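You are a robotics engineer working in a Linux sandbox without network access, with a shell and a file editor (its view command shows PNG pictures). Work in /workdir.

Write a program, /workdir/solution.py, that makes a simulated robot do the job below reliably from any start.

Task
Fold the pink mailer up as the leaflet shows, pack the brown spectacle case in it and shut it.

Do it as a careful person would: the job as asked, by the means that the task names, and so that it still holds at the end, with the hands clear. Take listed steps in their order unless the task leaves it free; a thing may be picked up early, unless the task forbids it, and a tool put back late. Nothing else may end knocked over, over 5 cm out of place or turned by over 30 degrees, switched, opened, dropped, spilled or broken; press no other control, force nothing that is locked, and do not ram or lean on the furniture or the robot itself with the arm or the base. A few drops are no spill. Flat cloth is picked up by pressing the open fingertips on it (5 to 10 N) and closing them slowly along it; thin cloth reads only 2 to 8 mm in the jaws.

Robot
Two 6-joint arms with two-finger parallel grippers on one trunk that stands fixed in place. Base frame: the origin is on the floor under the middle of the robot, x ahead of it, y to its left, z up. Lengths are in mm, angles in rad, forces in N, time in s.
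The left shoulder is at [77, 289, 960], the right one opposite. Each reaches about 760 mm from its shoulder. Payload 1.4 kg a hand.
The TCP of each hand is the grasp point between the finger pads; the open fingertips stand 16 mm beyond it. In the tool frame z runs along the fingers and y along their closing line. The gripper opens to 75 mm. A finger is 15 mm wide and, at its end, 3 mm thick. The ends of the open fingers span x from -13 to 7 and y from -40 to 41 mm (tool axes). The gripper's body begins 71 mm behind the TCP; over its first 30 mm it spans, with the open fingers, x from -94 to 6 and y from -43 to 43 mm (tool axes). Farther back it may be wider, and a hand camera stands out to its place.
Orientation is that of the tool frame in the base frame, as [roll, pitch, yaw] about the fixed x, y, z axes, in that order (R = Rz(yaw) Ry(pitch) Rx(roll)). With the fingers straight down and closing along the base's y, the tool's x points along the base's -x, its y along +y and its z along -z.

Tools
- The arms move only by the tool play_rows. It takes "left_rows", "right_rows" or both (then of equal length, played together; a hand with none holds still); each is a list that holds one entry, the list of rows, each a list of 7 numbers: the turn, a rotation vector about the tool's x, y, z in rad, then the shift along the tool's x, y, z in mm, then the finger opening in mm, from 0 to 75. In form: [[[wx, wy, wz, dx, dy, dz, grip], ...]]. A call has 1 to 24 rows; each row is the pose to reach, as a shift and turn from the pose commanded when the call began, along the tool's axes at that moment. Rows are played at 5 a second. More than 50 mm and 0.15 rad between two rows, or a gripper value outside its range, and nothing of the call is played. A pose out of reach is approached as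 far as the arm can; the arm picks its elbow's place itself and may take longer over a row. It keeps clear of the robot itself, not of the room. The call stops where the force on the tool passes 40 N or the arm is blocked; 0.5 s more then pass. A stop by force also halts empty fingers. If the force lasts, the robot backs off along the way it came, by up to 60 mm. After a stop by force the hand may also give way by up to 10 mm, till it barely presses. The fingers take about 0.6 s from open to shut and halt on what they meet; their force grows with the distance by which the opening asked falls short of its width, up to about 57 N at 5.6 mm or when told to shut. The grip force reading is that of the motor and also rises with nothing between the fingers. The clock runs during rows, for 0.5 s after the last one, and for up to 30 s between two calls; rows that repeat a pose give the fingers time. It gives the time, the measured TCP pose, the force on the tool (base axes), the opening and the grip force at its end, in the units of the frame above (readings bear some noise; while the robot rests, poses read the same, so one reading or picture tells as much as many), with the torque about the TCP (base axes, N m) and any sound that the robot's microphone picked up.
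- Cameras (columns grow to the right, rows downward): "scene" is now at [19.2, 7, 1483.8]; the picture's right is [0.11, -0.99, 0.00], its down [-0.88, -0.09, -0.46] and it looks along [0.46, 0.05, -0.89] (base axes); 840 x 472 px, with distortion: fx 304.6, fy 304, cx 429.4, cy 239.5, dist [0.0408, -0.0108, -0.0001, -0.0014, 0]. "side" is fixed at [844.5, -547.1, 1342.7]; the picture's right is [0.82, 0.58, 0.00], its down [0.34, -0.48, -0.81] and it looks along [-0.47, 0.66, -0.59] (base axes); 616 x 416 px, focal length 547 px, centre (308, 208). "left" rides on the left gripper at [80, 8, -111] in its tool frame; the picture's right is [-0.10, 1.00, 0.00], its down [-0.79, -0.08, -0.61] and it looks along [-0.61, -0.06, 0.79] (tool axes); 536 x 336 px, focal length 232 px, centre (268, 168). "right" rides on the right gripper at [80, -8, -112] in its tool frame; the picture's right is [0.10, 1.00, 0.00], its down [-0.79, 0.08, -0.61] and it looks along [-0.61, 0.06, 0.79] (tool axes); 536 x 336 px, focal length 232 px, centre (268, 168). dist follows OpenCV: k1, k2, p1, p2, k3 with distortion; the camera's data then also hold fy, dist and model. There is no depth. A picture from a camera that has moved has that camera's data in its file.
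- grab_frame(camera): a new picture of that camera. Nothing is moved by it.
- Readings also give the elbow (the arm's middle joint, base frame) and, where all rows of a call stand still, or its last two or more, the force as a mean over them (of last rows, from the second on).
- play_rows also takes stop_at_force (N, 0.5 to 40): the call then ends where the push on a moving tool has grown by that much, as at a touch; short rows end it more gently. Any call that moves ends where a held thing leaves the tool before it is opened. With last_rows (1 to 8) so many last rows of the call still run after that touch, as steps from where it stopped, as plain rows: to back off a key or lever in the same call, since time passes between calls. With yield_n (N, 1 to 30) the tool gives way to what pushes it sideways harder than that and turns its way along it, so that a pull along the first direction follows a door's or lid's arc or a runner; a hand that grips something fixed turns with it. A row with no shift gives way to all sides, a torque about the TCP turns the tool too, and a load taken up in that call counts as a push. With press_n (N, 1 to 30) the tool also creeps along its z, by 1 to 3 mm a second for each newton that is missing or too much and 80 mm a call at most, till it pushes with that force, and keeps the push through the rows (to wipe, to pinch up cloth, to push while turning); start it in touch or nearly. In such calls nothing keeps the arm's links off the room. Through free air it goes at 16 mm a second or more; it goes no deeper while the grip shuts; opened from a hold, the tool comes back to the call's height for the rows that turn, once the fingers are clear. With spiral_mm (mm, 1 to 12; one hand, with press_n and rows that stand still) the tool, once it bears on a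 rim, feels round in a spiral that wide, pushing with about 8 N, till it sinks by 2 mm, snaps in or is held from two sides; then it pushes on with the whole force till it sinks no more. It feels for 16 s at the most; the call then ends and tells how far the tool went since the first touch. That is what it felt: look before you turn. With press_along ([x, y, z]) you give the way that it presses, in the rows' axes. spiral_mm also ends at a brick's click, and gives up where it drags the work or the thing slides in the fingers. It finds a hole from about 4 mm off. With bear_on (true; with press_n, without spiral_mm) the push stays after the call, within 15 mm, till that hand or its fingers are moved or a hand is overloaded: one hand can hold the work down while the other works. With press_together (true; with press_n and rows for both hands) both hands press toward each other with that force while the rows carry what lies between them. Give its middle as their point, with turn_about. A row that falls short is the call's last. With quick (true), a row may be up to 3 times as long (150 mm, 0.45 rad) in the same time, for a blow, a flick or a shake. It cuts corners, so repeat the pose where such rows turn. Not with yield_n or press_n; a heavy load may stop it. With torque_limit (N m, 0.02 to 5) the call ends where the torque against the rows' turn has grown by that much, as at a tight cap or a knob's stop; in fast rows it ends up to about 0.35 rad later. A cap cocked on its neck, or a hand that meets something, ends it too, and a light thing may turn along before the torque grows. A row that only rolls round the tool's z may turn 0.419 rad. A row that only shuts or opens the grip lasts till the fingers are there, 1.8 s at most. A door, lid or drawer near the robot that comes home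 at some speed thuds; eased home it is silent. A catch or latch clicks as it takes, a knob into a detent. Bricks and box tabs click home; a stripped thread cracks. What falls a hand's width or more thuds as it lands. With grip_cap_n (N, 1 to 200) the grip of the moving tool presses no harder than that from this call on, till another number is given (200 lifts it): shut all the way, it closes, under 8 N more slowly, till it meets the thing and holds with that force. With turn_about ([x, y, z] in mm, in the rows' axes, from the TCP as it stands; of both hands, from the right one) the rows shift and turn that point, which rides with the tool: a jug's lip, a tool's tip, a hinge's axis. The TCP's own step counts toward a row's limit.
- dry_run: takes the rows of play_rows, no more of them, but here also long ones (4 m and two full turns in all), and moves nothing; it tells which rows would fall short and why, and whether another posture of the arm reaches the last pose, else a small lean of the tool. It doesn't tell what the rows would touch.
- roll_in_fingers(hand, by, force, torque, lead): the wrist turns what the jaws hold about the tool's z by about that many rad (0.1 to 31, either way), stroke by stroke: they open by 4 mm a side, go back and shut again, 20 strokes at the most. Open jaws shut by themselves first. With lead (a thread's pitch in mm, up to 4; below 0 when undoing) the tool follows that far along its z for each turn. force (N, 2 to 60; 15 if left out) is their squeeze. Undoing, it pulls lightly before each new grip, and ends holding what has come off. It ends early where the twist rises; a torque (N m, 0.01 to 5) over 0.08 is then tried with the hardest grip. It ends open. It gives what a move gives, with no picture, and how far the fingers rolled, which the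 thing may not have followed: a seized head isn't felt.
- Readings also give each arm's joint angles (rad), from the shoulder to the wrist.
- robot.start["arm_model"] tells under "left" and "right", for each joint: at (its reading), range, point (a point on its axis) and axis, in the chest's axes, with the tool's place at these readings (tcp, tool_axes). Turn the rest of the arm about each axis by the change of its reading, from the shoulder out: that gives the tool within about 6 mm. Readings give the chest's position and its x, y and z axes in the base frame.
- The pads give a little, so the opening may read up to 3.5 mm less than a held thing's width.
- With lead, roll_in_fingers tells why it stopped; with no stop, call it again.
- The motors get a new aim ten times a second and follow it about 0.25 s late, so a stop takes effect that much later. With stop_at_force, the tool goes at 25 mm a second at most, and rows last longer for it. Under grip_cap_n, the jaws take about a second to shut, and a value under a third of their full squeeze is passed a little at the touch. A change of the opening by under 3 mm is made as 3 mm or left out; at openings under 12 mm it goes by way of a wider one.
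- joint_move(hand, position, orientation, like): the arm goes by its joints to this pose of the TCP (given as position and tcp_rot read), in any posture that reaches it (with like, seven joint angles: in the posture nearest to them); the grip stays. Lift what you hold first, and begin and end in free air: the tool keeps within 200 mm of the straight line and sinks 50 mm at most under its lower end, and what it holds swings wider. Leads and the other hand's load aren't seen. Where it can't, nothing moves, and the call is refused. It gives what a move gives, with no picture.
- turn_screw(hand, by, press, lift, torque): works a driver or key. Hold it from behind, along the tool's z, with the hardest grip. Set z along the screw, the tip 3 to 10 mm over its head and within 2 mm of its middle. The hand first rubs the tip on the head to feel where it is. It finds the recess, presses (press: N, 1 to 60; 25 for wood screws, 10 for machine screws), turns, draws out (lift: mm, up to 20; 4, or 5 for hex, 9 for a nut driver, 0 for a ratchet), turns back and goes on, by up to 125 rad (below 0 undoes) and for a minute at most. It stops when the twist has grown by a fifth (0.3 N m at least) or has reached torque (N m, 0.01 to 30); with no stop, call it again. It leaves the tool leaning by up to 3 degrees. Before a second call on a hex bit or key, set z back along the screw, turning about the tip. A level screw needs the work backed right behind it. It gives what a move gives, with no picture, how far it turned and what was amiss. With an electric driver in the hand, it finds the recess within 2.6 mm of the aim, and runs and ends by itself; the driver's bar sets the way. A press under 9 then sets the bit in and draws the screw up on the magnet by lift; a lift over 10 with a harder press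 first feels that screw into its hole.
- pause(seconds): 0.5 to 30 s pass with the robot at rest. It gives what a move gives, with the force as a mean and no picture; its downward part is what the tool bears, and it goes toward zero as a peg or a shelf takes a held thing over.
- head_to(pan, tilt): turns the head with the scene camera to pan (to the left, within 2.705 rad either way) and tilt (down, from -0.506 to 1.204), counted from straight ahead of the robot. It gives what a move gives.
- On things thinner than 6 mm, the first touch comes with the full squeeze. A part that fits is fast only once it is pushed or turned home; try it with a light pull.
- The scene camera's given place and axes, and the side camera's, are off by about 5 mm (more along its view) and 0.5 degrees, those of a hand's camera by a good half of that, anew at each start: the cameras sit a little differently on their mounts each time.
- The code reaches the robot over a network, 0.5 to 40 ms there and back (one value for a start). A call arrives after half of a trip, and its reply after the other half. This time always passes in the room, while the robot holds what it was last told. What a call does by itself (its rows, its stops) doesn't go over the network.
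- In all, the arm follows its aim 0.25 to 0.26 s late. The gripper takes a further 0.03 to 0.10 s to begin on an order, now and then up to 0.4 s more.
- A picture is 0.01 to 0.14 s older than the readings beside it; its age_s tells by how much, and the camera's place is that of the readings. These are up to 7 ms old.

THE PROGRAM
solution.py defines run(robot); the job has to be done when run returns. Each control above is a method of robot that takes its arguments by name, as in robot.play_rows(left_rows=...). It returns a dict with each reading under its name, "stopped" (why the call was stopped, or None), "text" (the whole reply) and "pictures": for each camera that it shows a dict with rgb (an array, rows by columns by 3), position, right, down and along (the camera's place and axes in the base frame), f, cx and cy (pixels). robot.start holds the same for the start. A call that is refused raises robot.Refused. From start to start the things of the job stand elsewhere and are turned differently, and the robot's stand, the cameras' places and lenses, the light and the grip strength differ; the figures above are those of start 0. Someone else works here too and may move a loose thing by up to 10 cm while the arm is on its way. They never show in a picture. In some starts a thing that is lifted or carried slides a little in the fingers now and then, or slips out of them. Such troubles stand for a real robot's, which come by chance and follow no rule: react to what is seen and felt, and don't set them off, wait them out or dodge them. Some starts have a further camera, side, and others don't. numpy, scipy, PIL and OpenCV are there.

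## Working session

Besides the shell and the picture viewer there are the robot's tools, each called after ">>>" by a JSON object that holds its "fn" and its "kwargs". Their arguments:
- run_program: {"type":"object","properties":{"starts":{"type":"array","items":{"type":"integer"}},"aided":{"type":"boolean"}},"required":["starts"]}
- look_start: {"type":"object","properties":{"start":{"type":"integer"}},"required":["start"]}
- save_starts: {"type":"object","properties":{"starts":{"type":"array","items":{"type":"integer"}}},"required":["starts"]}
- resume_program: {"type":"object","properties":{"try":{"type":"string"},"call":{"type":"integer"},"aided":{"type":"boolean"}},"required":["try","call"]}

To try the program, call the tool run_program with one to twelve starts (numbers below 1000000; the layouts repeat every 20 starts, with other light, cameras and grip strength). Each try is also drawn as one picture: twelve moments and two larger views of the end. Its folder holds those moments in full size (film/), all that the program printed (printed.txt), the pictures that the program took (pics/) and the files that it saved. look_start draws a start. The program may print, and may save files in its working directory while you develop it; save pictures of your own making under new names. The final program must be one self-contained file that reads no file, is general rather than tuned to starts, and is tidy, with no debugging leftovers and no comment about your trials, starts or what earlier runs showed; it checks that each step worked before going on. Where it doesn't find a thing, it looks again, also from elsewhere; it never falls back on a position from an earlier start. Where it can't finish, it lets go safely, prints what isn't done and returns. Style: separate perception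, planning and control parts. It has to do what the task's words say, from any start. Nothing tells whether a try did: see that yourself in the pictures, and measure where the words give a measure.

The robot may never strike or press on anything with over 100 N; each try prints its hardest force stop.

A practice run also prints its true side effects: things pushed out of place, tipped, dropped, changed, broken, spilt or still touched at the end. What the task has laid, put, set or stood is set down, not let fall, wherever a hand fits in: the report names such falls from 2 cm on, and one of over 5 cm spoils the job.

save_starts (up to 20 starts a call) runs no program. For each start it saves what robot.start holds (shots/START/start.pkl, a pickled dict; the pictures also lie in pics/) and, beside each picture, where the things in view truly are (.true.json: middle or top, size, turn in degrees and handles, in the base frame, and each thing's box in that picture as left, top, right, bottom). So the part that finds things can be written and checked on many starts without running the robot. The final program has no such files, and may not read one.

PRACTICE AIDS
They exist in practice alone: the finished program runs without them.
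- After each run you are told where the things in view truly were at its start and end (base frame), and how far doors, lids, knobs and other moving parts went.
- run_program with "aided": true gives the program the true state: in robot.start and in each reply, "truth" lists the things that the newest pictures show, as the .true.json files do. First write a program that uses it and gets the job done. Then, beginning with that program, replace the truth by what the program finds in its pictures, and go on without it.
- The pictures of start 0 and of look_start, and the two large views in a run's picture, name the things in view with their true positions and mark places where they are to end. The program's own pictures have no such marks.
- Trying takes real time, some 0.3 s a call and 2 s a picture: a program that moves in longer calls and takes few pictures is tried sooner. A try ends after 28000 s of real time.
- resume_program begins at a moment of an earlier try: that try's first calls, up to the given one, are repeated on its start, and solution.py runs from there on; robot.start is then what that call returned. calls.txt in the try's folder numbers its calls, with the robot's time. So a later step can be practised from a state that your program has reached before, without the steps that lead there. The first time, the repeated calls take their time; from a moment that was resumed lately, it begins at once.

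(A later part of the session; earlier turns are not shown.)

```bash
cd /workdir/src; cat p7_job.py
```

```text
# ------------------------------------------------------------------ hands and eyes together

ROOM = np.eye(4)
OTHER = {"left": "right", "right": "left"}
LOOKOUTS = {"left": 198, "right": -28}


class Bench:
    """The hands and cameras, with what is known about the mailer."""

    def __init__(self, robot):
        self.robot, self.hands = robot, Hands(robot)
        self.arms = self.hands.arms
        self.frame, self.table, self.case, self.elbow_room = None, None, None, 0
        self.angles = dict.fromkeys(NAMES[1:], 0.0)
        self.watching, self.felt, self.entries = set(), set(), {}
        self.scene = camera_pose(robot.start["pictures"]["scene"])
        self.table_colour = {}

    def rest(self, *sides):
        self.watching -= set(sides)
        self.hands.swing(**{side: (rest_joints(self.arms[side]), OPEN) for side in sides})

    def peer(self, side, place):
        """A picture of a place by a hand's camera."""
        arm = self.arms[side]
        joints = lookout_joints(arm, place, bearing(arm.points[1] - place), 360, 190, 38)
        self.hands.swing(**{side: (joints, OPEN)})
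        self.watching.add(side)
        return self.view(side)

    def lookout(self, side, aside=0):
        toward = np.clip(wrap(heading(self.frame) + 75), -25, 25) - 75 + LOOKOUTS[side] + aside * SIDES[side]
        near = 150 if is_closed(self.angles, side) else 255
        target = np.clip(apply(self.frame, [0, 25, 50]), [400, -90, 0], [520, 190, np.inf])
        return lookout_joints(self.arms[side], target, toward, 420, near, 44)

    def withdraw(self, aside=0):
        """The hands go to where their cameras overlook the mailer."""
        goals = {side: (self.lookout(side, aside), OPEN) for side in SIDES}
        try:
            self.hands.swing(**goals)
        except Trouble:
            self.hands.back_off()
            self.rest(*SIDES)
            self.hands.swing(**{side: (self.lookout(side, aside + 12), OPEN) for side in SIDES})
        self.watching = set(SIDES)

    def snap(self, camera):
        """A new picture, with the hands masked out."""
        picture = self.robot.grab_frame(camera=camera)["pictures"][camera]
        view = View(picture, self.scene if camera == "scene"
                    else self.arms[camera].true_camera(self.hands.joints(camera)))
        for side in SIDES:
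            width = self.hands.width(side)
            for part in (finger_corners(1, width), finger_corners(-1, width), PALM, CAMERA_BODY):
                if side != camera or part is not CAMERA_BODY:
                    view.hide(apply(self.hands.tool(side), part))
        return view

    def view(self, camera):
        view = self.snap(camera)
        view.sort_colours(self.table_colour[camera])
        return view

    def sight(self, side, scene, seed):
        """A hand's camera looks at the flat blank from many postures."""
        views = {}
        for joints in survey_joints(self.arms[side], self.frame, seed):
            try:
                self.hands.swing(**{side: (joints, OPEN)})
            except Trouble:
                continue
            views[self.snap(side)] = self.hands.joints(side)
        self.rest(side)
        self.table_colour[side] = find_table_colour(views, scene, self.frame)
        for view in views:
            view.sort_colours(self.table_colour[side])
        return find_sightings(views, self.frame)

    def overlook(self):
        """With the hands out of the way, the scene camera finds the flat blank."""
        self.rest(*SIDES)
        scene = self.view("scene")
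        self.frame = Fit([scene], find_blank(scene), self.angles, [0.01, 0.01, 4, 10, 10, 0.01]).frame
        return scene

    def survey(self):
        """Learns the errors of the arms and cameras from views of the blank, which has to lie still."""
        self.rest(*SIDES)
        self.table_colour["scene"] = find_beige(self.snap("scene"))
        scene = self.overlook()
        for seed in range(4):
            frame = self.frame
            sightings = {side: self.sight(side, scene, seed) for side in SIDES}
            scene = self.overlook()
            if is_near(self.frame, frame, 2, 5) and min(map(len, sightings.values())) > 4 - seed:
                frame, miss = calibrate(self.arms, sightings, frame)
                print('calibrated', [len(s) for s in sightings.values()], round(miss, 2))
                if miss < 1.6 + 0.5 * seed:
                    scene.slack = np.array([0.5, 0.5, 0.5, 6, 6, 8])
                    self.scene = scene.camera = Fit([scene], frame, {}, np.full(6, 0.01)).cameras[0]
                    self.frame, self.table = frame, find_table(scene, frame)
                    return
        raise Trouble("the flat mailer can't be made out")

    def look(self):
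        """Takes the hands off and finds the mailer anew; again if it has moved far or isn't made out."""
        for aside in (0, 0, 12, 24):
            self.withdraw(aside)
            views = [self.view(camera) for camera in (*SIDES, "scene")]
            for view in views:
                view.slack = np.array([0.2, 0.2, 0.2, 1.5, 1.5, 1.5])
            former, shape = self.frame, find_mailer(views, self.frame, self.angles)
            self.frame = shape.frame
            if shape.share > 0.55 - aside / 100 and is_near(shape.frame, former, 15, 35):
                self.angles = shape.angles
                if is_tray(self.angles) and is_open(self.angles):
                    self.case = find_packed_case(views, self.frame)
                return
        raise Trouble("the mailer can't be made out")

    def approach(self, frame=None, **ways):
        """Each hand named goes by its joints to a way in free air."""
        if self.watching - set(ways):
            self.rest(*self.watching - set(ways))
        self.watching, goals = set(), {}
        for side, way in ways.items():
            arm, tool = self.arms[side], (self.frame if frame is None else frame) @ way.tool
            goals[side] = (arm.reach(tool, way.point, arm.home), way.opening)
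        self.hands.swing(**goals)

    def move(self, side, ways, **options):
        self.hands.follow(self.frame, {side: ways}, **options)

    def passes(self, side, ways, tolerance, **options):
        """Moves a hand through ways for as long as it gets there; returns whether it came to the end."""
        for way in ways:
            self.move(side, [way], **options)
            rep(self, side, 'reach', way.point, cams=())
            if np.linalg.norm(self.here(side, way.point).place() - way.place()) > tolerance:
                return False
        return True

    def move_both(self, **paths):
        self.hands.follow(self.frame, paths)

    def drive(self, most=14, **paths):
        self.hands.drive(self.frame, paths, most=most)

    def chase(self, **paths):
        return self.hands.chase(self.frame, paths)

    def hold(self, side, ways):
        self.approach(**{side: ways[0]})
        self.move(side, ways[1:])
        self.entries[side] = ways[:-1]

    def here(self, side, point=TIP):
        """The way that a hand has truly come to."""
        return Way(inverse(self.frame) @ self.hands.tool(side), self.hands.opening[side], point)

    def leave(self, side):
        """The hand stops pushing, lifts a little and goes out by the way that it came."""
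        way = self.here(side)
        self.move(side, [way, way.raised(30)])
        self.move(side, [self.entries[side][0].raised(10)])

    def rise(self, height, *sides):
        """The hands stop pushing and go straight up from where they are."""
        here = {side: Way(self.hands.tool(side)) for side in sides}
        self.hands.follow(ROOM, {side: [way, way.raised(height)] for side, way in here.items()})

    def attempt(self, step, *details):
        """Does a step; returns whether it ran to its end, and else frees the hands."""
        try:
            step(self, *details)
            return True
        except Trouble as trouble:
            print(f"{step.__name__}: {trouble}")
            self.hands.back_off()
            self.elbow_room = min(self.elbow_room + 10 * ("robot's body" in str(trouble)), 30)
            return False
```

```bash
cd /workdir/src; cat p8_steps.py
```

```text
# ------------------------------------------------------------------ the steps

HANDOVER = np.array([540, -60, TABLE_Z])
PARKING = np.array([314, 104, 0])
SEARCH_PLACES = {"right": [(620, -250), (560, -50), (420, 50)], "left": [(520, 100), (380, 150)]}


def search_views(bench):
    """The scene camera's view, then those of the hands from over the table."""
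    bench.rest(*SIDES)
    yield bench.view("scene")
    for side, places in SEARCH_PLACES.items():
        for x, y in places:
            yield bench.peer(side, np.array([x, y, TABLE_Z]))
        bench.rest(side)


def locate_case(bench):
    """Finds the case from afar, then from near by with the right hand's camera."""
    case = next((case for case in map(find_case, search_views(bench)) if case is not None), None)
    if case is None:
        raise Trouble("the case can't be found")
    if "left" in bench.watching:
        bench.rest("left")
    near = find_case(bench.peer("right", case[:3, 3]), case[:3, 3])
    return case if near is None else near


def take_case(bench, side, case, grasp):
    """Grasps the case and lifts it off the table; returns the hand's way in the case's frame."""
    bench.approach(case, **{side: hovering(grasp)})
    bench.hands.follow(case, {side: [grasp.raised(30), grasp]})
    bench.hands.grip(side, 0, 30, 3)
    held = Way(inverse(case) @ bench.hands.tool(side), 0)
    if abs(bench.hands.width(side) - CASE[1]) > 7:
        raise Trouble("the case isn't in the jaws")
    bench.hands.follow(case, {side: [held.raised(18)]})
    return held


def move_case(bench, side, case, grasp, place):
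    """Carries the case low over the table and sets it down at a place."""
    held, goal = take_case(bench, side, case, grasp), case_frame(bench.arms[side], place, grasp)
    bench.hands.follow(goal, {side: [held.raised(18), held.pushing(-Z * 2)]}, step=16)
    rep(bench, side, 'set', cams=())
    bench.hands.grip(side, OPEN, rows=2)
    bench.hands.follow(goal, {side: [grasp, grasp.raised(30), hovering(grasp)]})


def pull_case(bench, side, case, hook):
    pulled = hook.shifted(unit(hook.tool[:3, 0] * [1, 1, 0]) * 115)
    bench.approach(case, **{side: hovering(hook)})
    bench.hands.follow(case, {side: [hook.raised(30), hook, pulled, pulled.raised(70)]}, step=8)


def fetch_case(bench, case, place):
    """Brings the case to a place, or at least nearer to the right hand."""
    for side, goal in (("right", place), ("right", HANDOVER), ("left", HANDOVER)):
        grasp = case_grasp(bench.arms[side], case, goal)
        if grasp:
            return move_case(bench, side, case, grasp, goal)
    for side in ("right", "left"):
        hook = case_hook(bench.arms[side], case)
        if hook:
            return pull_case(bench, side, case, hook)
    raise Trouble("the case is out of reach")


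def park_case(bench, place):
    """Sets the case aside, where it's clear of the folding and easy to take."""
    for _ in range(5):
        case = locate_case(bench)
        print('case', case[:2, 3].round(), round(heading(case)), 'goal', place[:2].round(), TRUTH['C']['centre'], TRUTH['C']['yaw'], TRUTH['C']['tilt'])
        if np.linalg.norm(case[:2, 3] - place[:2]) < 25:
            return
        bench.attempt(fetch_case, case, place)
    raise Trouble("the case can't be set aside")


def slide_blank(bench, work):
    """Two fingertips slide the blank toward the work frame."""
    tracks = drag_tracks(bench.arms, bench.table, bench.frame, work)
    plans = {side: drag_ways(bench.arms[side], track, 9) for side, track in tracks.items()}
    bench.approach(ROOM, **{side: down[0] for side, (down, _) in plans.items()})
    bench.hands.follow(ROOM, {side: down for side, (down, _) in plans.items()})
    bench.hands.drive(ROOM, {side: along for side, (_, along) in plans.items()}, step=10)
    bench.rise(60, *SIDES)
    bench.overlook()


def lift_side_flap(bench, side):
    """Pinches the flat inner wall against its crease and pivots, so that it keeps a set."""
    out = X * -SIDES[side]
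    landing = lift_landing(bench.arms[side], bench.frame, out)
    bench.hold(side, landing)
    landed = bench.here(side, landing[0].point)
    bench.move(side, [lift_way(landed, out, tilt) for tilt in (-1.5, -0.5)])
    bench.hands.grip(side, 0, 13, 6)
    for tilts in ((0.5, 1.5, 2.5, 4, 6), (9, 13, 18), (24, 30), (36,), (42,), (48,)):
        ways = [lift_way(landed, out, tilt) for tilt in tilts]
        if bench.hands.width(side) < 32 or not can_reach(bench.arms[side], [bench.frame @ ways[-1].tool]):
            break
        bench.move(side, ways, grip=0, step=2, grip_cap_n=14 if tilts[0] < 9 else 20)
    rep(bench, side, 'up', cams=())
    bench.hands.grip(side, OPEN)
    bench.move(side, [lift_way(landed, out, 15, 5), lift_way(landed, out, 15, 0).raised(50)], grip=OPEN)


def lift_front_wall(bench):
    """The left hand tilts the blank by its flap, so that the right one can take the front wall."""
    outside, under, lifted, lowered = flap_lift_ways()
    bench.hold("left", [outside.raised(90), outside.raised(12), outside, under])
    bench.hands.grip("left", 0, 15, 2)
    bench.move("left", [lifted], grip=0)
    pinch = front_pinch_ways()
    bench.hold("right", [pinch[0].backed(110), pinch[0]])
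    rep(bench, 'right', 'under', pinch[0].point); zs(bench)
    bench.move("left", [lowered], grip=0)
    bench.move("right", pinch[1:], grip_cap_n=200)
    bench.hands.grip("right", 0, 30, 2)
    rep(bench, 'right', 'clamp')
    bench.move("left", [under.raised(8)], grip=0)
    bench.hands.grip("left", 36, rows=1)
    bench.move("left", outside.offsets([-10, 0, 4], [-20, 0, 60]))
    bench.move("right", [pinch[-1].pushing(-Z * 4)])
    rep(bench, 'right', 'press')
    bench.move("right", [*pinch[-2::-1], pinch[0].backed(110)], grip_cap_n=200)


def scoop_back_wall(bench):
    """A press on the lifted front wall tips the lid off the table, so that a finger gets under."""
    rests = bench.angles
    hold = holding((-10, -8), 18, 12, 8, -33)
    touch, flat = (at(hold[-1].tool[:3, :3], [-25, -56.5 - 32 * cos(a), BOARD + 32 * sin(a)])
                   for a in (rests["front"], 0))
    bench.hold("right", [touch.raised(70), touch.raised(8), touch, flat.pushing(-Z * 6)])
    rep(bench, 'right', 'seesaw', cams=('side',))
    under = scoop_ways(rests, [8])[0].shifted([4, -4, 0])
    bench.hold("left", [*under.offsets([-90, -40, 90], [-72, -5, 25], [-62, 0, 0]), under])
    rep(bench, 'left', 'under', under.point, cams=('side',))
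    bench.move("right", [flat, touch.raised(15), hold[-1].raised(45), *hold[1:]])
    rep(bench, 'right', 'hold', cams=('side',))
    bench.drive(left=scoop_ways(rests, [20, 32, 44, 56, 68, 78, 86, 88]))
    rep(bench, 'left', 'end', under.point, cams=('side',))
    back = scoop_ways({**rests, "back": 43}, [70, 55, 43])
    clear = back[-1].shifted([0, 10, -10])
    bench.move("left", [*back, clear, *clear.offsets([-85, -10, 25], [-100, -40, 80])])
    bench.leave("right")


def raise_back_wall(bench):
    """Folds the back wall far over, so that it springs back to about upright."""
    rests = bench.angles
    rest = rests["back"]
    hold = holding((20, -33), 12, 11, 28, -42)
    bench.hold("right", hold)
    ways = back_wall_ways(rests, [*np.linspace(rest - 8, 110, 8), 119, 128, 136, 143, 149, 152, 152])
    gap = np.interp(rest, [45, 80], [26, 10])
    behind = ways[0].shifted([0, gap * sin(rest), 4 - gap * cos(rest)])
    entry = (([-120, -40, 80], 22), ([-100, -5, 20], 22), ([-58, 6, -1], 15), ([0, 6, -3], 3))
    bench.hold("left", [behind.shifted(shift).swivelled(angle) for shift, angle in entry])
    bench.drive(left=ways, right=braced(hold[-1], ways))
    rep(bench, 'left', 'end', cams=())
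    back = back_wall_ways({**rests, "back": 78}, [132, 117, 102, 89, 78])
    bench.move_both(left=back, right=[hold[-1]])
    bench.move("left", back[-1].offsets([0, 22, -3], [-60, 30, 20], [-110, 15, 60]))
    bench.leave("right")


def raise_front_wall(bench):
    """Folds the front wall far over, so that it springs back to about upright."""
    rests = bench.angles
    hold = holding((0, 13), 19, 182, -26, -8)
    ways = front_wall_ways(rests, [*np.linspace(rests["front"], 130, 10), 140, 148, 156, 163, 168, 168])
    bench.hold("left", hold)
    bench.hold("right", ways[0].offsets([0, -30, 70], [0, -14, 3], [0, -3, 0]))
    bench.drive(right=ways, left=braced(hold[-1], ways))
    rep(bench, 'right', 'end', cams=())
    back = front_wall_ways({**rests, "front": 90}, [145, 130, 115, 100, 88])
    bench.move_both(right=back, left=[hold[-1]])
    bench.move("right", back[-1].offsets([0, -15, 5], [20, -25, 70]))
    bench.leave("left")


def fold_ears(bench, side, ears):
    """One hand holds the base while the other bends ears in far enough to stay."""
    rests = dict(bench.angles)
    bench.hold(OTHER[side], holding(*EAR_HOLDS[OTHER[side]]))
    for ear in ears:
        ways = ear_ways(rests, ear, [*np.linspace(rests[ear] - 25, 140, 10), 152, 158])
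        above = ways[0].backed(100) if "back" in ear else ways[0].raised(70)
        if ear == ears[0]:
            bench.approach(**{side: above})
        bench.move(side, [above, ways[0].eased()])
        bench.drive(**{side: ways[1:]})
        rep(bench, side, 'end', cams=('side',))
        rests[ear] = 78
        back = ear_ways(rests, ear, [140, 120, 100])
        bench.move(side, [*back, back[-1].backed(100)])
    bench.leave(OTHER[side])


def take_front_wall(bench, side):
    grasp = front_grasp(side)
    bench.hold(side, [grasp.raised(90), grasp.raised(30), grasp])
    bench.hands.grip(side, 0, 15, 3)


def leave_front_wall(bench, side):
    bench.hands.grip(side, front_grasp(side).opening, rows=2)
    bench.move(side, [front_grasp(side).raised(90)])


def shift_tray(bench, goal):
    """Takes the tray by its front wall and slides it to a frame."""
    take_front_wall(bench, "left")
    held = Way(bench.here("left").tool, 0)
    bench.frame = goal
    bench.move("left", [held], step=6)
    leave_front_wall(bench, "left")


def square_walls(bench):
    """Sets front and back wall upright, so that their ears stand low enough for the rolls."""
    come, push = squaring_ways(bench.angles)
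    take_front_wall(bench, "right")
    bench.hold("left", come)
    bench.drive(2, left=push)
    rep(bench, 'left', 'end', TIP_EDGE)
    bench.move("left", [push[2].shifted([0, 8, 0]), *come[::-1]])
    leave_front_wall(bench, "right")


def hold_tray(bench, side):
    """A hand keeps the tray in place: by the roll on its side if that is closed, else by the base."""
    if not is_closed(bench.angles, side):
        return bench.hold(side, holding(*WALL_HOLDS[side]))
    grasp = roll_grasp(side)
    bench.hold(side, [grasp.raised(90), grasp.raised(40), grasp])
    bench.hands.grip(side, 0, 20, 3)
    bench.move(side, [Way(bench.here(side).tool, 0, force=-Z * 10)])
    bench.frame = bench.frame @ pose(np.eye(3), X * (bench.here(side).place() - apply(grasp.tool, TIP)))


def release_tray(bench, side):
    if is_closed(bench.angles, side):
        bench.move(side, [bench.here(side)])
        bench.hands.grip(side, roll_grasp(side).opening, rows=2)
    bench.leave(side)


def crease_side_wall(bench, side):
    """Breaks in the creases at the outer wall's top and foot, which the softer third one would spare."""
    hold_tray(bench, OTHER[side])
    sheathe = sheathe_ways(bench.angles, side)
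    bench.hold(side, [sheathe[0].raised(90), sheathe[0].raised(12), sheathe[0]])
    bench.drive(5, **{side: sheathe[1:]})
    for radius in np.arange(52, 68, 4) + 5 * is_closed(bench.angles, OTHER[side]):
        bench.drive(5, **{side: clamp_ways(side, radius)})
        bench.hands.grip(side, 0, 45, 5)
        rep(bench, side, 'clamp', sheathe[-1].point)
        down, up = crease_ways(side, min(radius, 57))
        if bench.passes(side, down, 15, step=5, grip=0):
            bench.hands.dwell(8)
            if bench.passes(side, up, 15, step=5, grip=0):
                bench.felt.add(f"{side} wall creased")
                break
        bench.hands.grip(side, 21)
    bench.hands.grip(side, 30)
    here = bench.here(side)
    bench.move(side, [here.eased(), here.backed(90)])
    release_tray(bench, OTHER[side])


def crimp_side_wall(bench, side):
    """The shut jaws lean inward till the tabs click, then ease off. Returns whether they did."""
    for lean in range(0, 37, 4):
        bench.move(side, [crimp_way(side, lean, 57, min(4 + lean / 2, 12))], grip_cap_n=200)
        clicked = "click" in bench.hands.reading["text"]
        if clicked:
            break
    rep(bench, side, f'crimp{lean}')
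    for cap in (57, 38, 22, 10):
        bench.move(side, [crimp_way(side, lean + 5, cap, cap / 5)], grip_cap_n=cap)
        bench.hands.grip(side, 0, cap, 2)
    way = crimp_way(side, lean + 5, 0, 0)
    way.opening = bench.hands.width(side) + 14
    bench.move(side, [way], grip_cap_n=200)
    bench.hands.grip(side, way.opening, rows=2)
    bench.move(side, [way.backed(25), way.backed(45), way.backed(45).raised(50)])
    return clicked


def close_side_wall(bench, side):
    """Stands the outer wall up and rolls the inner one over the ears, till its tabs click."""
    rests, other = bench.angles, OTHER[side]
    hold_tray(bench, other)
    stand = stand_ways(side, [*np.linspace(min(rests[f"{side} outer"], 25) - 10, 89, 5), 89])
    bench.hold(side, [stand[0].backed(90), stand[0].eased()])
    for ways in (stand[1:], roll_over_ways(side)):
        bench.drive(6, **{side: ways})
    for cap in (12, 30):
        bench.move(side, [crimp_way(side, 0, cap, 2)], grip_cap_n=cap)
        bench.hands.grip(side, 0, cap, 3)
        rep(bench, side, 'squeeze', stand[0].point)
    if bench.hands.width(side) < 5:
        raise Trouble(f"the {side} wall isn't in the jaws")
    release_tray(bench, other)
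    bench.rest(other)
    if crimp_side_wall(bench, side):
        bench.angles = {**rests, **locked({**rests, **roll(side, 90, 179)})}


def level_roll(bench, side):
    """Presses on the top of a closed side wall, so that its inner wall goes fully home."""
    top = roll_top_way(side)
    bench.hold(side, [top.backed(80), top.raised(10), top])
    bench.move(side, [top.pushing(-Z * force) for force in (8, 16, 24, 24)])
    rep(bench, side, 'level')
    bench.felt.add(f"{side} roll pressed")
    bench.move(side, [top.pushing(-Z * 12), top, top.backed(80)])


def pack_case(bench):
    """Lifts the case over the side wall and sets it down in the tray."""
    case = locate_case(bench)
    grasp = case_grasp(bench.arms["right"], case)
    print('case', case[:2, 3].round(), round(heading(case)), TRUTH['C']['centre'], TRUTH['C']['yaw'])
    if grasp is None:
        fetch_case(bench, case, apply(bench.frame, PARKING))
        return
    seated = seat_way(take_case(bench, "right", case, grasp))
    for shift in ([225, 10, 18], [215, -10, 72], [0, -10, 72]):
        bench.move("right", [seated.shifted(shift)], step=20)
        if abs(bench.hands.width("right") - CASE[1]) > 7:
            raise Trouble("the case has slipped")
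        rep(bench, 'right', 'over', cams=())
    bench.move("right", [seated.raised(55)])
    seat_case(bench, seated)


def centre_case(bench):
    """Takes the packed case again and sets it in the middle, so that the wings have room."""
    grasp = packed_grasp(bench.case)
    bench.hold("right", [grasp.shifted([30, -30, 110]), grasp.raised(55), grasp])
    bench.hands.grip("right", 0, 30, 3)
    held = Way(bench.here("right").tool, 0)
    bench.move("right", [held.raised(6)])
    seat_case(bench, seat_way(Way(inverse(bench.case) @ held.tool)))


def seat_case(bench, seated):
    bench.move("right", [seated.raised(8), seated.pushing(-Z * 3)])
    rep(bench, 'right', 'down')
    seated.opening = 62
    bench.hands.grip("right", 62, rows=2)
    bench.move("right", [seated, seated.raised(55), seated.shifted([30, -30, 110])])


def carry_tray(bench, goal):
    """Takes the packed tray between both hands and slides it to a frame."""
    clasps = {side: clasp_ways(side) for side in SIDES}
    bench.approach(**{side: ways[0] for side, ways in clasps.items()})
    bench.move_both(**{side: ways[1:-1] for side, ways in clasps.items()})
    start, count = bench.frame, 2 + int(np.abs(difference(bench.frame, goal) / [6, 6, 6, 20, 20, 20]).max())
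    for share in np.linspace(0, 1, count):
        bench.frame = between(start, goal, share)
        bench.move_both(**{side: ways[-1:] for side, ways in clasps.items()})
    rep(bench, 'left', 'carried'); rep(bench, 'right', 'carried')
    bench.move_both(**{side: ways[-2::-1] for side, ways in clasps.items()})


def bend_flaps(bench, flaps, stages):
    """Each hand named takes a flap of the lid and leads it through folds, so that they keep a set."""
    rests = bench.angles
    entries = {side: flap_grip_ways(rests, side, flap) for side, flap in flaps.items()}
    bench.approach(**{side: ways[0] for side, ways in entries.items()})
    bench.move_both(**entries)
    bench.hands.play({side: [(bench.hands.goal[side], NO_LOAD, 0)] * 3 for side in flaps}, grip_cap_n=30)
    for folds in stages:
        ways = {side: turned(rests, folds, flap, entries[side][-1]) for side, flap in flaps.items()}
        press = -Z * 4 / len(flaps) * (folds is not stages[-1])
        bench.hands.follow(bench.frame, {side: [way.pushing(press)] for side, way in ways.items()}, grip=0)
        rep(bench, list(flaps)[0], 'bend')
    bench.move_both(**{side: [way, way, way.backed(60)] for side, way in ways.items()})
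    rep(bench, list(flaps)[0], 'free')


def bend_wings(bench):
    bend_flaps(bench, {side: f"{side} wing" for side in SIDES}, WING_FOLDS)


def bend_tuck(bench):
    bend_flaps(bench, {"left": "tuck"}, TUCK_FOLDS)


def double_wing(bench, side):
    """While the lid is held by its tuck flap, a bent wing is folded flat on it, so that it stays square."""
    other = OTHER[side]
    hold = flap_grip_ways(bench.angles, other, "tuck", corner=True)
    come, push, leave = wing_ways(bench.angles, side)
    bench.hold(other, hold)
    bench.hands.grip(other, 0, 45, 3)
    held = Way(hold[-1].tool, 0, force=-Z * 4)
    bench.move(other, [held])
    bench.hold(side, come)
    bench.drive(3, **{side: push, other: braced(held, push)})
    bench.hands.grip(side, 2, rows=2)
    bench.hands.dwell(1.5)
    rep(bench, side, 'flat', push[-1].point)
    bench.move_both(**{side: leave, other: [held]})
    rep(bench, side, 'free', push[-1].point)
    bench.move(other, [Way(held.tool), hold[-1], *hold[::-1]])


def crease_lid(bench):
    """Takes the lid down once, so that it stays half shut."""
    ways = lid_crease_ways(bench.angles)
    bench.hold("right", ways[0].offsets([15, 5, 35], [0, 6, 8]))
    bench.move("right", ways, step=8)
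    rep(bench, 'right', 'lower', TIP_EDGE)
    bench.move("right", ways[-1].offsets([0, 8, 40], [0, 30, 85], [40, 30, 110]))


def hook_lid(bench, hook):
    bench.hold("left", hook.offsets([-110, 35, 70], [0, 22, 28], [0, 10, 4], [0, 3, 0]))


def unhook_lid(bench):
    bench.move("left", bench.entries["left"][::-1])


def fold_tuck(bench):
    """While the left hand holds the lid ajar, the right one takes the tuck flap well past square."""
    hook, fold = tuck_crease_ways(bench.angles)
    hook_lid(bench, hook[0])
    bench.hold("right", fold[0].offsets([60, -22, 40], [0, -14, 4]))
    bench.chase(left=hook[:1] * 2 + hook, right=fold[0].offsets([0, -6, 4], [0, 0, 4]) + fold)
    rep(bench, 'right', 'bent', TIP_EDGE)
    reached = bench.here("right", TIP_EDGE).place()[1]
    back = [way.eased() for way in fold[-2:1:-2] if way.place()[1] < reached + 5]
    bench.move_both(right=[*back, fold[1].shifted([0, -15, 0])], left=[hook[0].shifted([0, 5, 0])])
    bench.move("right", bench.entries["right"])
    unhook_lid(bench)


def shut_lid(bench):
    """The left hand brings the lid down while the right one steers the tuck flap inside the front wall."""
    hook, tuck = tuck_in_ways(bench.angles)
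    hook_lid(bench, hook[0])
    bench.hold("right", tuck[0].offsets([50, -15, 40], [0, 0, 8]))
    tucked = bench.chase(left=hook, right=tuck)
    rep(bench, 'right', 'in', TIP_EDGE)
    way = bench.here("right")
    bench.move_both(right=way.offsets([0, -20, 8], [70, -40, 40]),
                    left=[hook_way(78, 4) if tucked else hook[0]])
    rep(bench, 'left', 'alone', hook[0].point)
    if tucked:
        bench.drive(6, left=[hook_way(lid, 5) for lid in (82, 88)])
    rep(bench, 'left', 'shut', hook[0].point)
    unhook_lid(bench)


def press_lid(bench):
    """Presses the lid home near its front edge."""
    touch = lid_way(bench.angles["lid"], 0, 92)
    bench.hold("left", [touch.raised(60), touch.raised(10), touch])
    bench.move("left", [lid_way(90, 2, 92), lid_way(90, 10, 92)], step=4)
    rep(bench, 'left', 'home', TIP_EDGE)
    bench.felt.add("lid pressed")
    bench.rise(50, "left")
```

```bash
cd /workdir/src; cat p6_control.py; grep -n "^def \|^class " p4_vision.py
```

```text
# ------------------------------------------------------------------ control

NO_LOAD = np.zeros((2, 3))
SHORTFALL = re.compile(r"row (\d+): ([^;]*); short by ([\d.]+) mm and ([\d.]+) rad")


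def rows_between(a, b):
    change = difference(a, b)
    return 1 + int(max(np.linalg.norm(change[3:]) / 45, np.linalg.norm(change[:3]) / 8))


def in_step(paths):
    """Both hands' lists as one list of pairs, the shorter one drawn out."""
    length = max(map(len, paths.values()))
    return [{side: path[max((k + 1) * len(path) // length - 1, 0)] for side, path in paths.items()}
            for k in range(length)]


class Hands:
    """Moves both soft arms, making up for their sag, their friction and the loads wanted."""
    FRICTION = np.radians([0.36, 0.72, 0.5, 0.36, 0.48, 0.36])
    FLEX = 0.55
    SAG = np.radians([0, 0.05, -0.12, 0.03, -0.03, 0])

    def __init__(self, robot):
        self.robot, self.reading = robot, robot.start
        self.arms = {side: Arm(robot.start, side) for side in SIDES}
        self.commanded = {side: read_pose(robot.start, side) for side in SIDES}
        self.sense = {side: np.zeros(6) for side in SIDES}
        self.aim = {side: self.joints(side) for side in SIDES}
        self.goal = dict(self.aim)
        self.load = dict.fromkeys(SIDES, NO_LOAD)
        self.opening = dict.fromkeys(SIDES, OPEN)
        self.astray, self.unsure = set(), set()

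    def joints(self, side):
        return self.arms[side].read_joints(self.reading) - BACKLASH * self.sense[side]

    def tool(self, side):
        return self.arms[side].true_pose(self.joints(side))

    def lag(self, side, frame, way):
        """How far a hand still is from a way."""
        return way.place() - apply(inverse(frame) @ self.tool(side), way.point)

    def width(self, side):
        return self.reading[f"{side}_grip_width"]

    def trace(self, side, frame, ways, step):
        """The joint angles, load and opening at even steps along straight stages."""
        arm, joints = self.arms[side], self.goal[side]
        last, stages = (arm.true_pose(joints), self.load[side], self.opening[side]), []
        for way in ways:
            tool, force = frame @ way.tool, frame[:3, :3] @ way.force
            load = np.array([force, np.cross(tool[:3, :3] @ way.point, force) + frame[:3, :3] @ way.torque])
            opening = last[2] if way.opening is None else way.opening
            change = difference(last[0], tool)
            count = 1 + int(max(np.linalg.norm(change[3:]) / step, np.linalg.norm(change[:3]) / 7,
                                np.linalg.norm(force - last[1][0]) / 4, abs(opening - last[2]) / 25))
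            for share in np.arange(1, count + 1) / count:
                joints = arm.reach(last[0] @ nudge(change * share), way.point, joints)
                stages.append((joints, last[1] + (load - last[1]) * share,
                               last[2] + (opening - last[2]) * share))
            last = (tool, load, opening)
        return stages

    def follow(self, frame, paths, step=12, grip=None, **options):
        """Each hand named passes through its ways, which are given in the frame."""
        for side in self.astray & set(paths):
            self.set_anew(side)
        paths = {side: self.trace(side, frame, ways, step) for side, ways in paths.items()}
        if grip is not None:
            paths = {side: [(joints, load, grip) for joints, load, _ in stages]
                     for side, stages in paths.items()}
        self.play(paths, **options)

    def drive(self, frame, paths, step=6, most=14):
        """Follows the ways one by one, pushing harder or less hard by how far each hand lags."""
        extra = dict.fromkeys(paths, 0.0)
        for ways in zip(*paths.values()):
            ways = dict(zip(paths, ways))
            self.follow(frame, {side: [way.pushing(way.drive * extra[side])]
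                                for side, way in ways.items()}, step)
            for side, way in ways.items():
                lag = self.lag(side, frame, way) @ way.drive
                extra[side] = np.clip(extra[side] + 0.22 * lag, -way.force @ way.drive, most)
                self.on_step(side, frame, way, extra[side])

    def chase(self, frame, paths, most=20):
        """Follows both hands' ways one by one, aiming beyond them by how far each hand lags.

        The left hand backs the work. Where it gives way along the frame's y, the right one
        follows, and that one also pushes harder as it lags. Returns whether the backing held.
        """
        lead, extra = {side: np.zeros(3) for side in paths}, dict.fromkeys(paths, 0.0)
        for stage, ways in enumerate(zip(*paths.values())):
            ways = dict(zip(paths, ways))
            self.follow(frame, {side: [way.shifted(lead[side]).pushing(way.force + way.drive * extra[side])]
                                for side, way in ways.items()}, 6)
            lags = {side: self.lag(side, frame, way) + way.force * self.FLEX for side, way in ways.items()}
            for side, way in ways.items():
                lag = lags[side] - lags["left"] * Y
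                lead[side] += 0.6 * lag
                lead[side] *= most / max(np.linalg.norm(lead[side]), most)
                if side == "right" and way.force @ way.drive > 2:
                    extra[side] = np.clip(extra[side] + 0.13 * lag @ way.drive, -3, 6)
                self.on_step(side, frame, way, extra[side])
            if stage > 3 and (ways["left"].force * self.FLEX - lags["left"]) @ Y > 6.5:
                return False
        return True

    def on_step(self, *a): pass

    def grip(self, side, opening, cap=200, rows=3):
        self.play({side: [(self.goal[side], self.load[side], opening)] * rows}, grip_cap_n=cap)

    def dwell(self, seconds):
        """Holds still, so that a bent crease takes more of a set."""
        self.reading = self.robot.pause(seconds=seconds)

    def swing(self, **goals):
        """Each hand named goes by its joints to a (joint angles, opening), in free air."""
        paths = {}
        for side, (joints, opening) in goals.items():
            off = difference(self.commanded[side], read_pose(self.reading, side))
            if side in self.astray | self.unsure or np.linalg.norm(off * [4, 4, 4, 1, 1, 1]) > 18:
                self.set_anew(side)
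            count = 1 + int(np.abs((joints - self.goal[side]) * [2, 2, 2, 1, 1, 1]).max() / 0.12)
            paths[side] = [(self.goal[side] + (joints - self.goal[side]) * (k + 1) / count,
                            NO_LOAD, opening) for k in range(count)]
        self.play(paths)

    def back_off(self):
        """Whatever the arms were last told, the jaws open a little; low hands draw back and rise."""
        rows, draws = {}, [(0, 0)] * 3 + [(20, 3), (45, 10), (65, 35), (75, 70)]
        for side in SIDES:
            self.opening[side] = min(self.width(side) + (40 if self.width(side) > 1 else 0), OPEN)
            tool = read_pose(self.reading, side)
            back, up = np.array([-Z, tool[2, :3]]) * (tool[2, 3] < TABLE_Z + 190)
            shifts = [back * a + up * b for a, b in draws]
            rows[f"{side}_rows"] = [[[0, 0, 0, *shift.tolist(), self.opening[side]] for shift in shifts]]
        self.reading = self.robot.play_rows(**rows, grip_cap_n=200)
        self.astray.update(SIDES)

    def set_anew(self, side):
        """After a move that fell short, gives the arm a known aim again, close to where it is."""
        arm, now = self.arms[side], read_pose(self.reading, side)
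        self.astray.discard(side)
        self.unsure.add(side)
        self.commanded[side] = now
        for shift in (Z * 10, unit(arm.points[1] + Z * 300 - now[:3, 3]) * 30):
            tool = pose(np.eye(3), shift) @ now
            try:
                self.reading = self.robot.joint_move(
                    hand=side, position=tool[:3, 3].tolist(), like=self.reading[f"{side}_joint angles"],
                    orientation=Rotation.from_matrix(tool[:3, :3]).as_euler("xyz").tolist())
            except self.robot.Refused:
                continue
            self.commanded[side] = tool
            self.unsure.discard(side)
            break
        self.sense[side], self.load[side] = np.zeros(6), NO_LOAD
        self.aim[side] = self.goal[side] = arm.solve(self.commanded[side], self.joints(side), true=False)[0]

    def aims(self, side, stages):
        """What to ask of the joints so that they come to the stages' angles and loads."""
        arm, result = self.arms[side], []
        for joints, load, opening in stages:
            change = joints - self.goal[side]
            self.sense[side] = np.where(np.abs(change) > 0.001, np.sign(change), self.sense[side])
            lead = arm.jacobian(joints)[1].T @ load.ravel() / 1000 / STIFFNESS
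            aim = np.clip(joints + lead + self.FRICTION * self.sense[side] + self.SAG, *arm.limits)
            count = rows_between(arm.chain(self.aim[side])[0], arm.chain(aim)[0])
            result += [(arm.chain(self.aim[side] + (aim - self.aim[side]) * (k + 1) / count)[0],
                        opening) for k in range(count)]
            self.aim[side], self.goal[side] = aim, joints
            self.load[side], self.opening[side] = load, opening
        return result

    def row(self, side, tool, opening):
        step = difference(self.commanded[side], tool)
        return [*np.radians(step[:3]).tolist(), *step[3:].tolist(), float(opening)]

    def play(self, paths, **options):
        """Plays the stages. It goes on if a flap leaves the jaws or, once, a row falls barely short."""
        queue, spared = in_step({side: self.aims(side, stages) for side, stages in paths.items()}), False
        while queue:
            batch = [step for step in queue[:24] if step.keys() == queue[0].keys()]
            rows = {f"{side}_rows": [[self.row(side, *step[side]) for step in batch]] for side in batch[0]}
            try:
                self.reading = self.robot.play_rows(**rows, **options)
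                self.on_reply()
                stop = self.reading["stopped"]
            except self.robot.Refused as refusal:
                stop = str(refusal)
            if not stop and "out of reach" in self.reading["text"]:
                short = SHORTFALL.search(self.reading["text"])
                if short and not spared and float(short[3]) < 4.5 and float(short[4]) < 0.1:
                    batch, spared = batch[:int(short[1])], True
                    self.unsure.update(batch[0])
                else:
                    stop = short[2] if short else "a hand fell short of its place"
            if not stop:
                self.commanded.update({side: tool for side, (tool, _) in batch[-1].items()})
                queue = queue[len(batch):]
            elif "left the tool" in stop:
                row = re.search(r"row (\d+)", stop)
                queue = queue[int(row[1]) - 1 if row else 0:]
                queue = self.taking_up(queue[0]) + queue[1:]
            else:
                self.astray.update(SIDES)
                raise Trouble(stop)

    def taking_up(self, step):
        """The steps by which both hands regain their aims, which a stop has set to their readings."""
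        paths = {}
        for side in SIDES:
            now, held = read_pose(self.reading, side), self.arms[side].chain(self.aim[side])[0]
            tool, opening = step.get(side, (held, self.opening[side]))
            count = 2 + 2 * rows_between(now, tool)
            paths[side] = [(between(now, tool, (k + 1) / count), opening) for k in range(count)]
            self.commanded[side] = now
        self.unsure.update(SIDES)
        return in_step(paths)

    def on_reply(self): pass
9:def cell_of(points):
13:def image_of(picture, points):
27:class View:
81:def find_beige(scene):
87:def find_table_colour(views, scene, frame):
96:def find_blank(view, yaws=range(-180, 180, 3)):
115:class Outline:
145:def place_points(poses, panels, points):
149:def find_pink_rims(view, pixels, normals, reach):
165:class Fit:
236:class Canvas:
298:def surface_points():
309:def sweep_table(canvases, angles, yaws, layer=25):
328:def fold_options(angles, wide):
358:class Shape:
396:def find_mailer(views, frame, angles):
408:def find_table(view, frame):
420:def least_margin(table, points):
424:def case_hull():
436:def find_case(view, near=None):
463:def find_packed_case(views, frame):
485:def find_apexes(arm, pictures):
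498:class Sighting:
509:def find_sightings(views, frame):
520:def calibrate(arms, sightings, frame):
```

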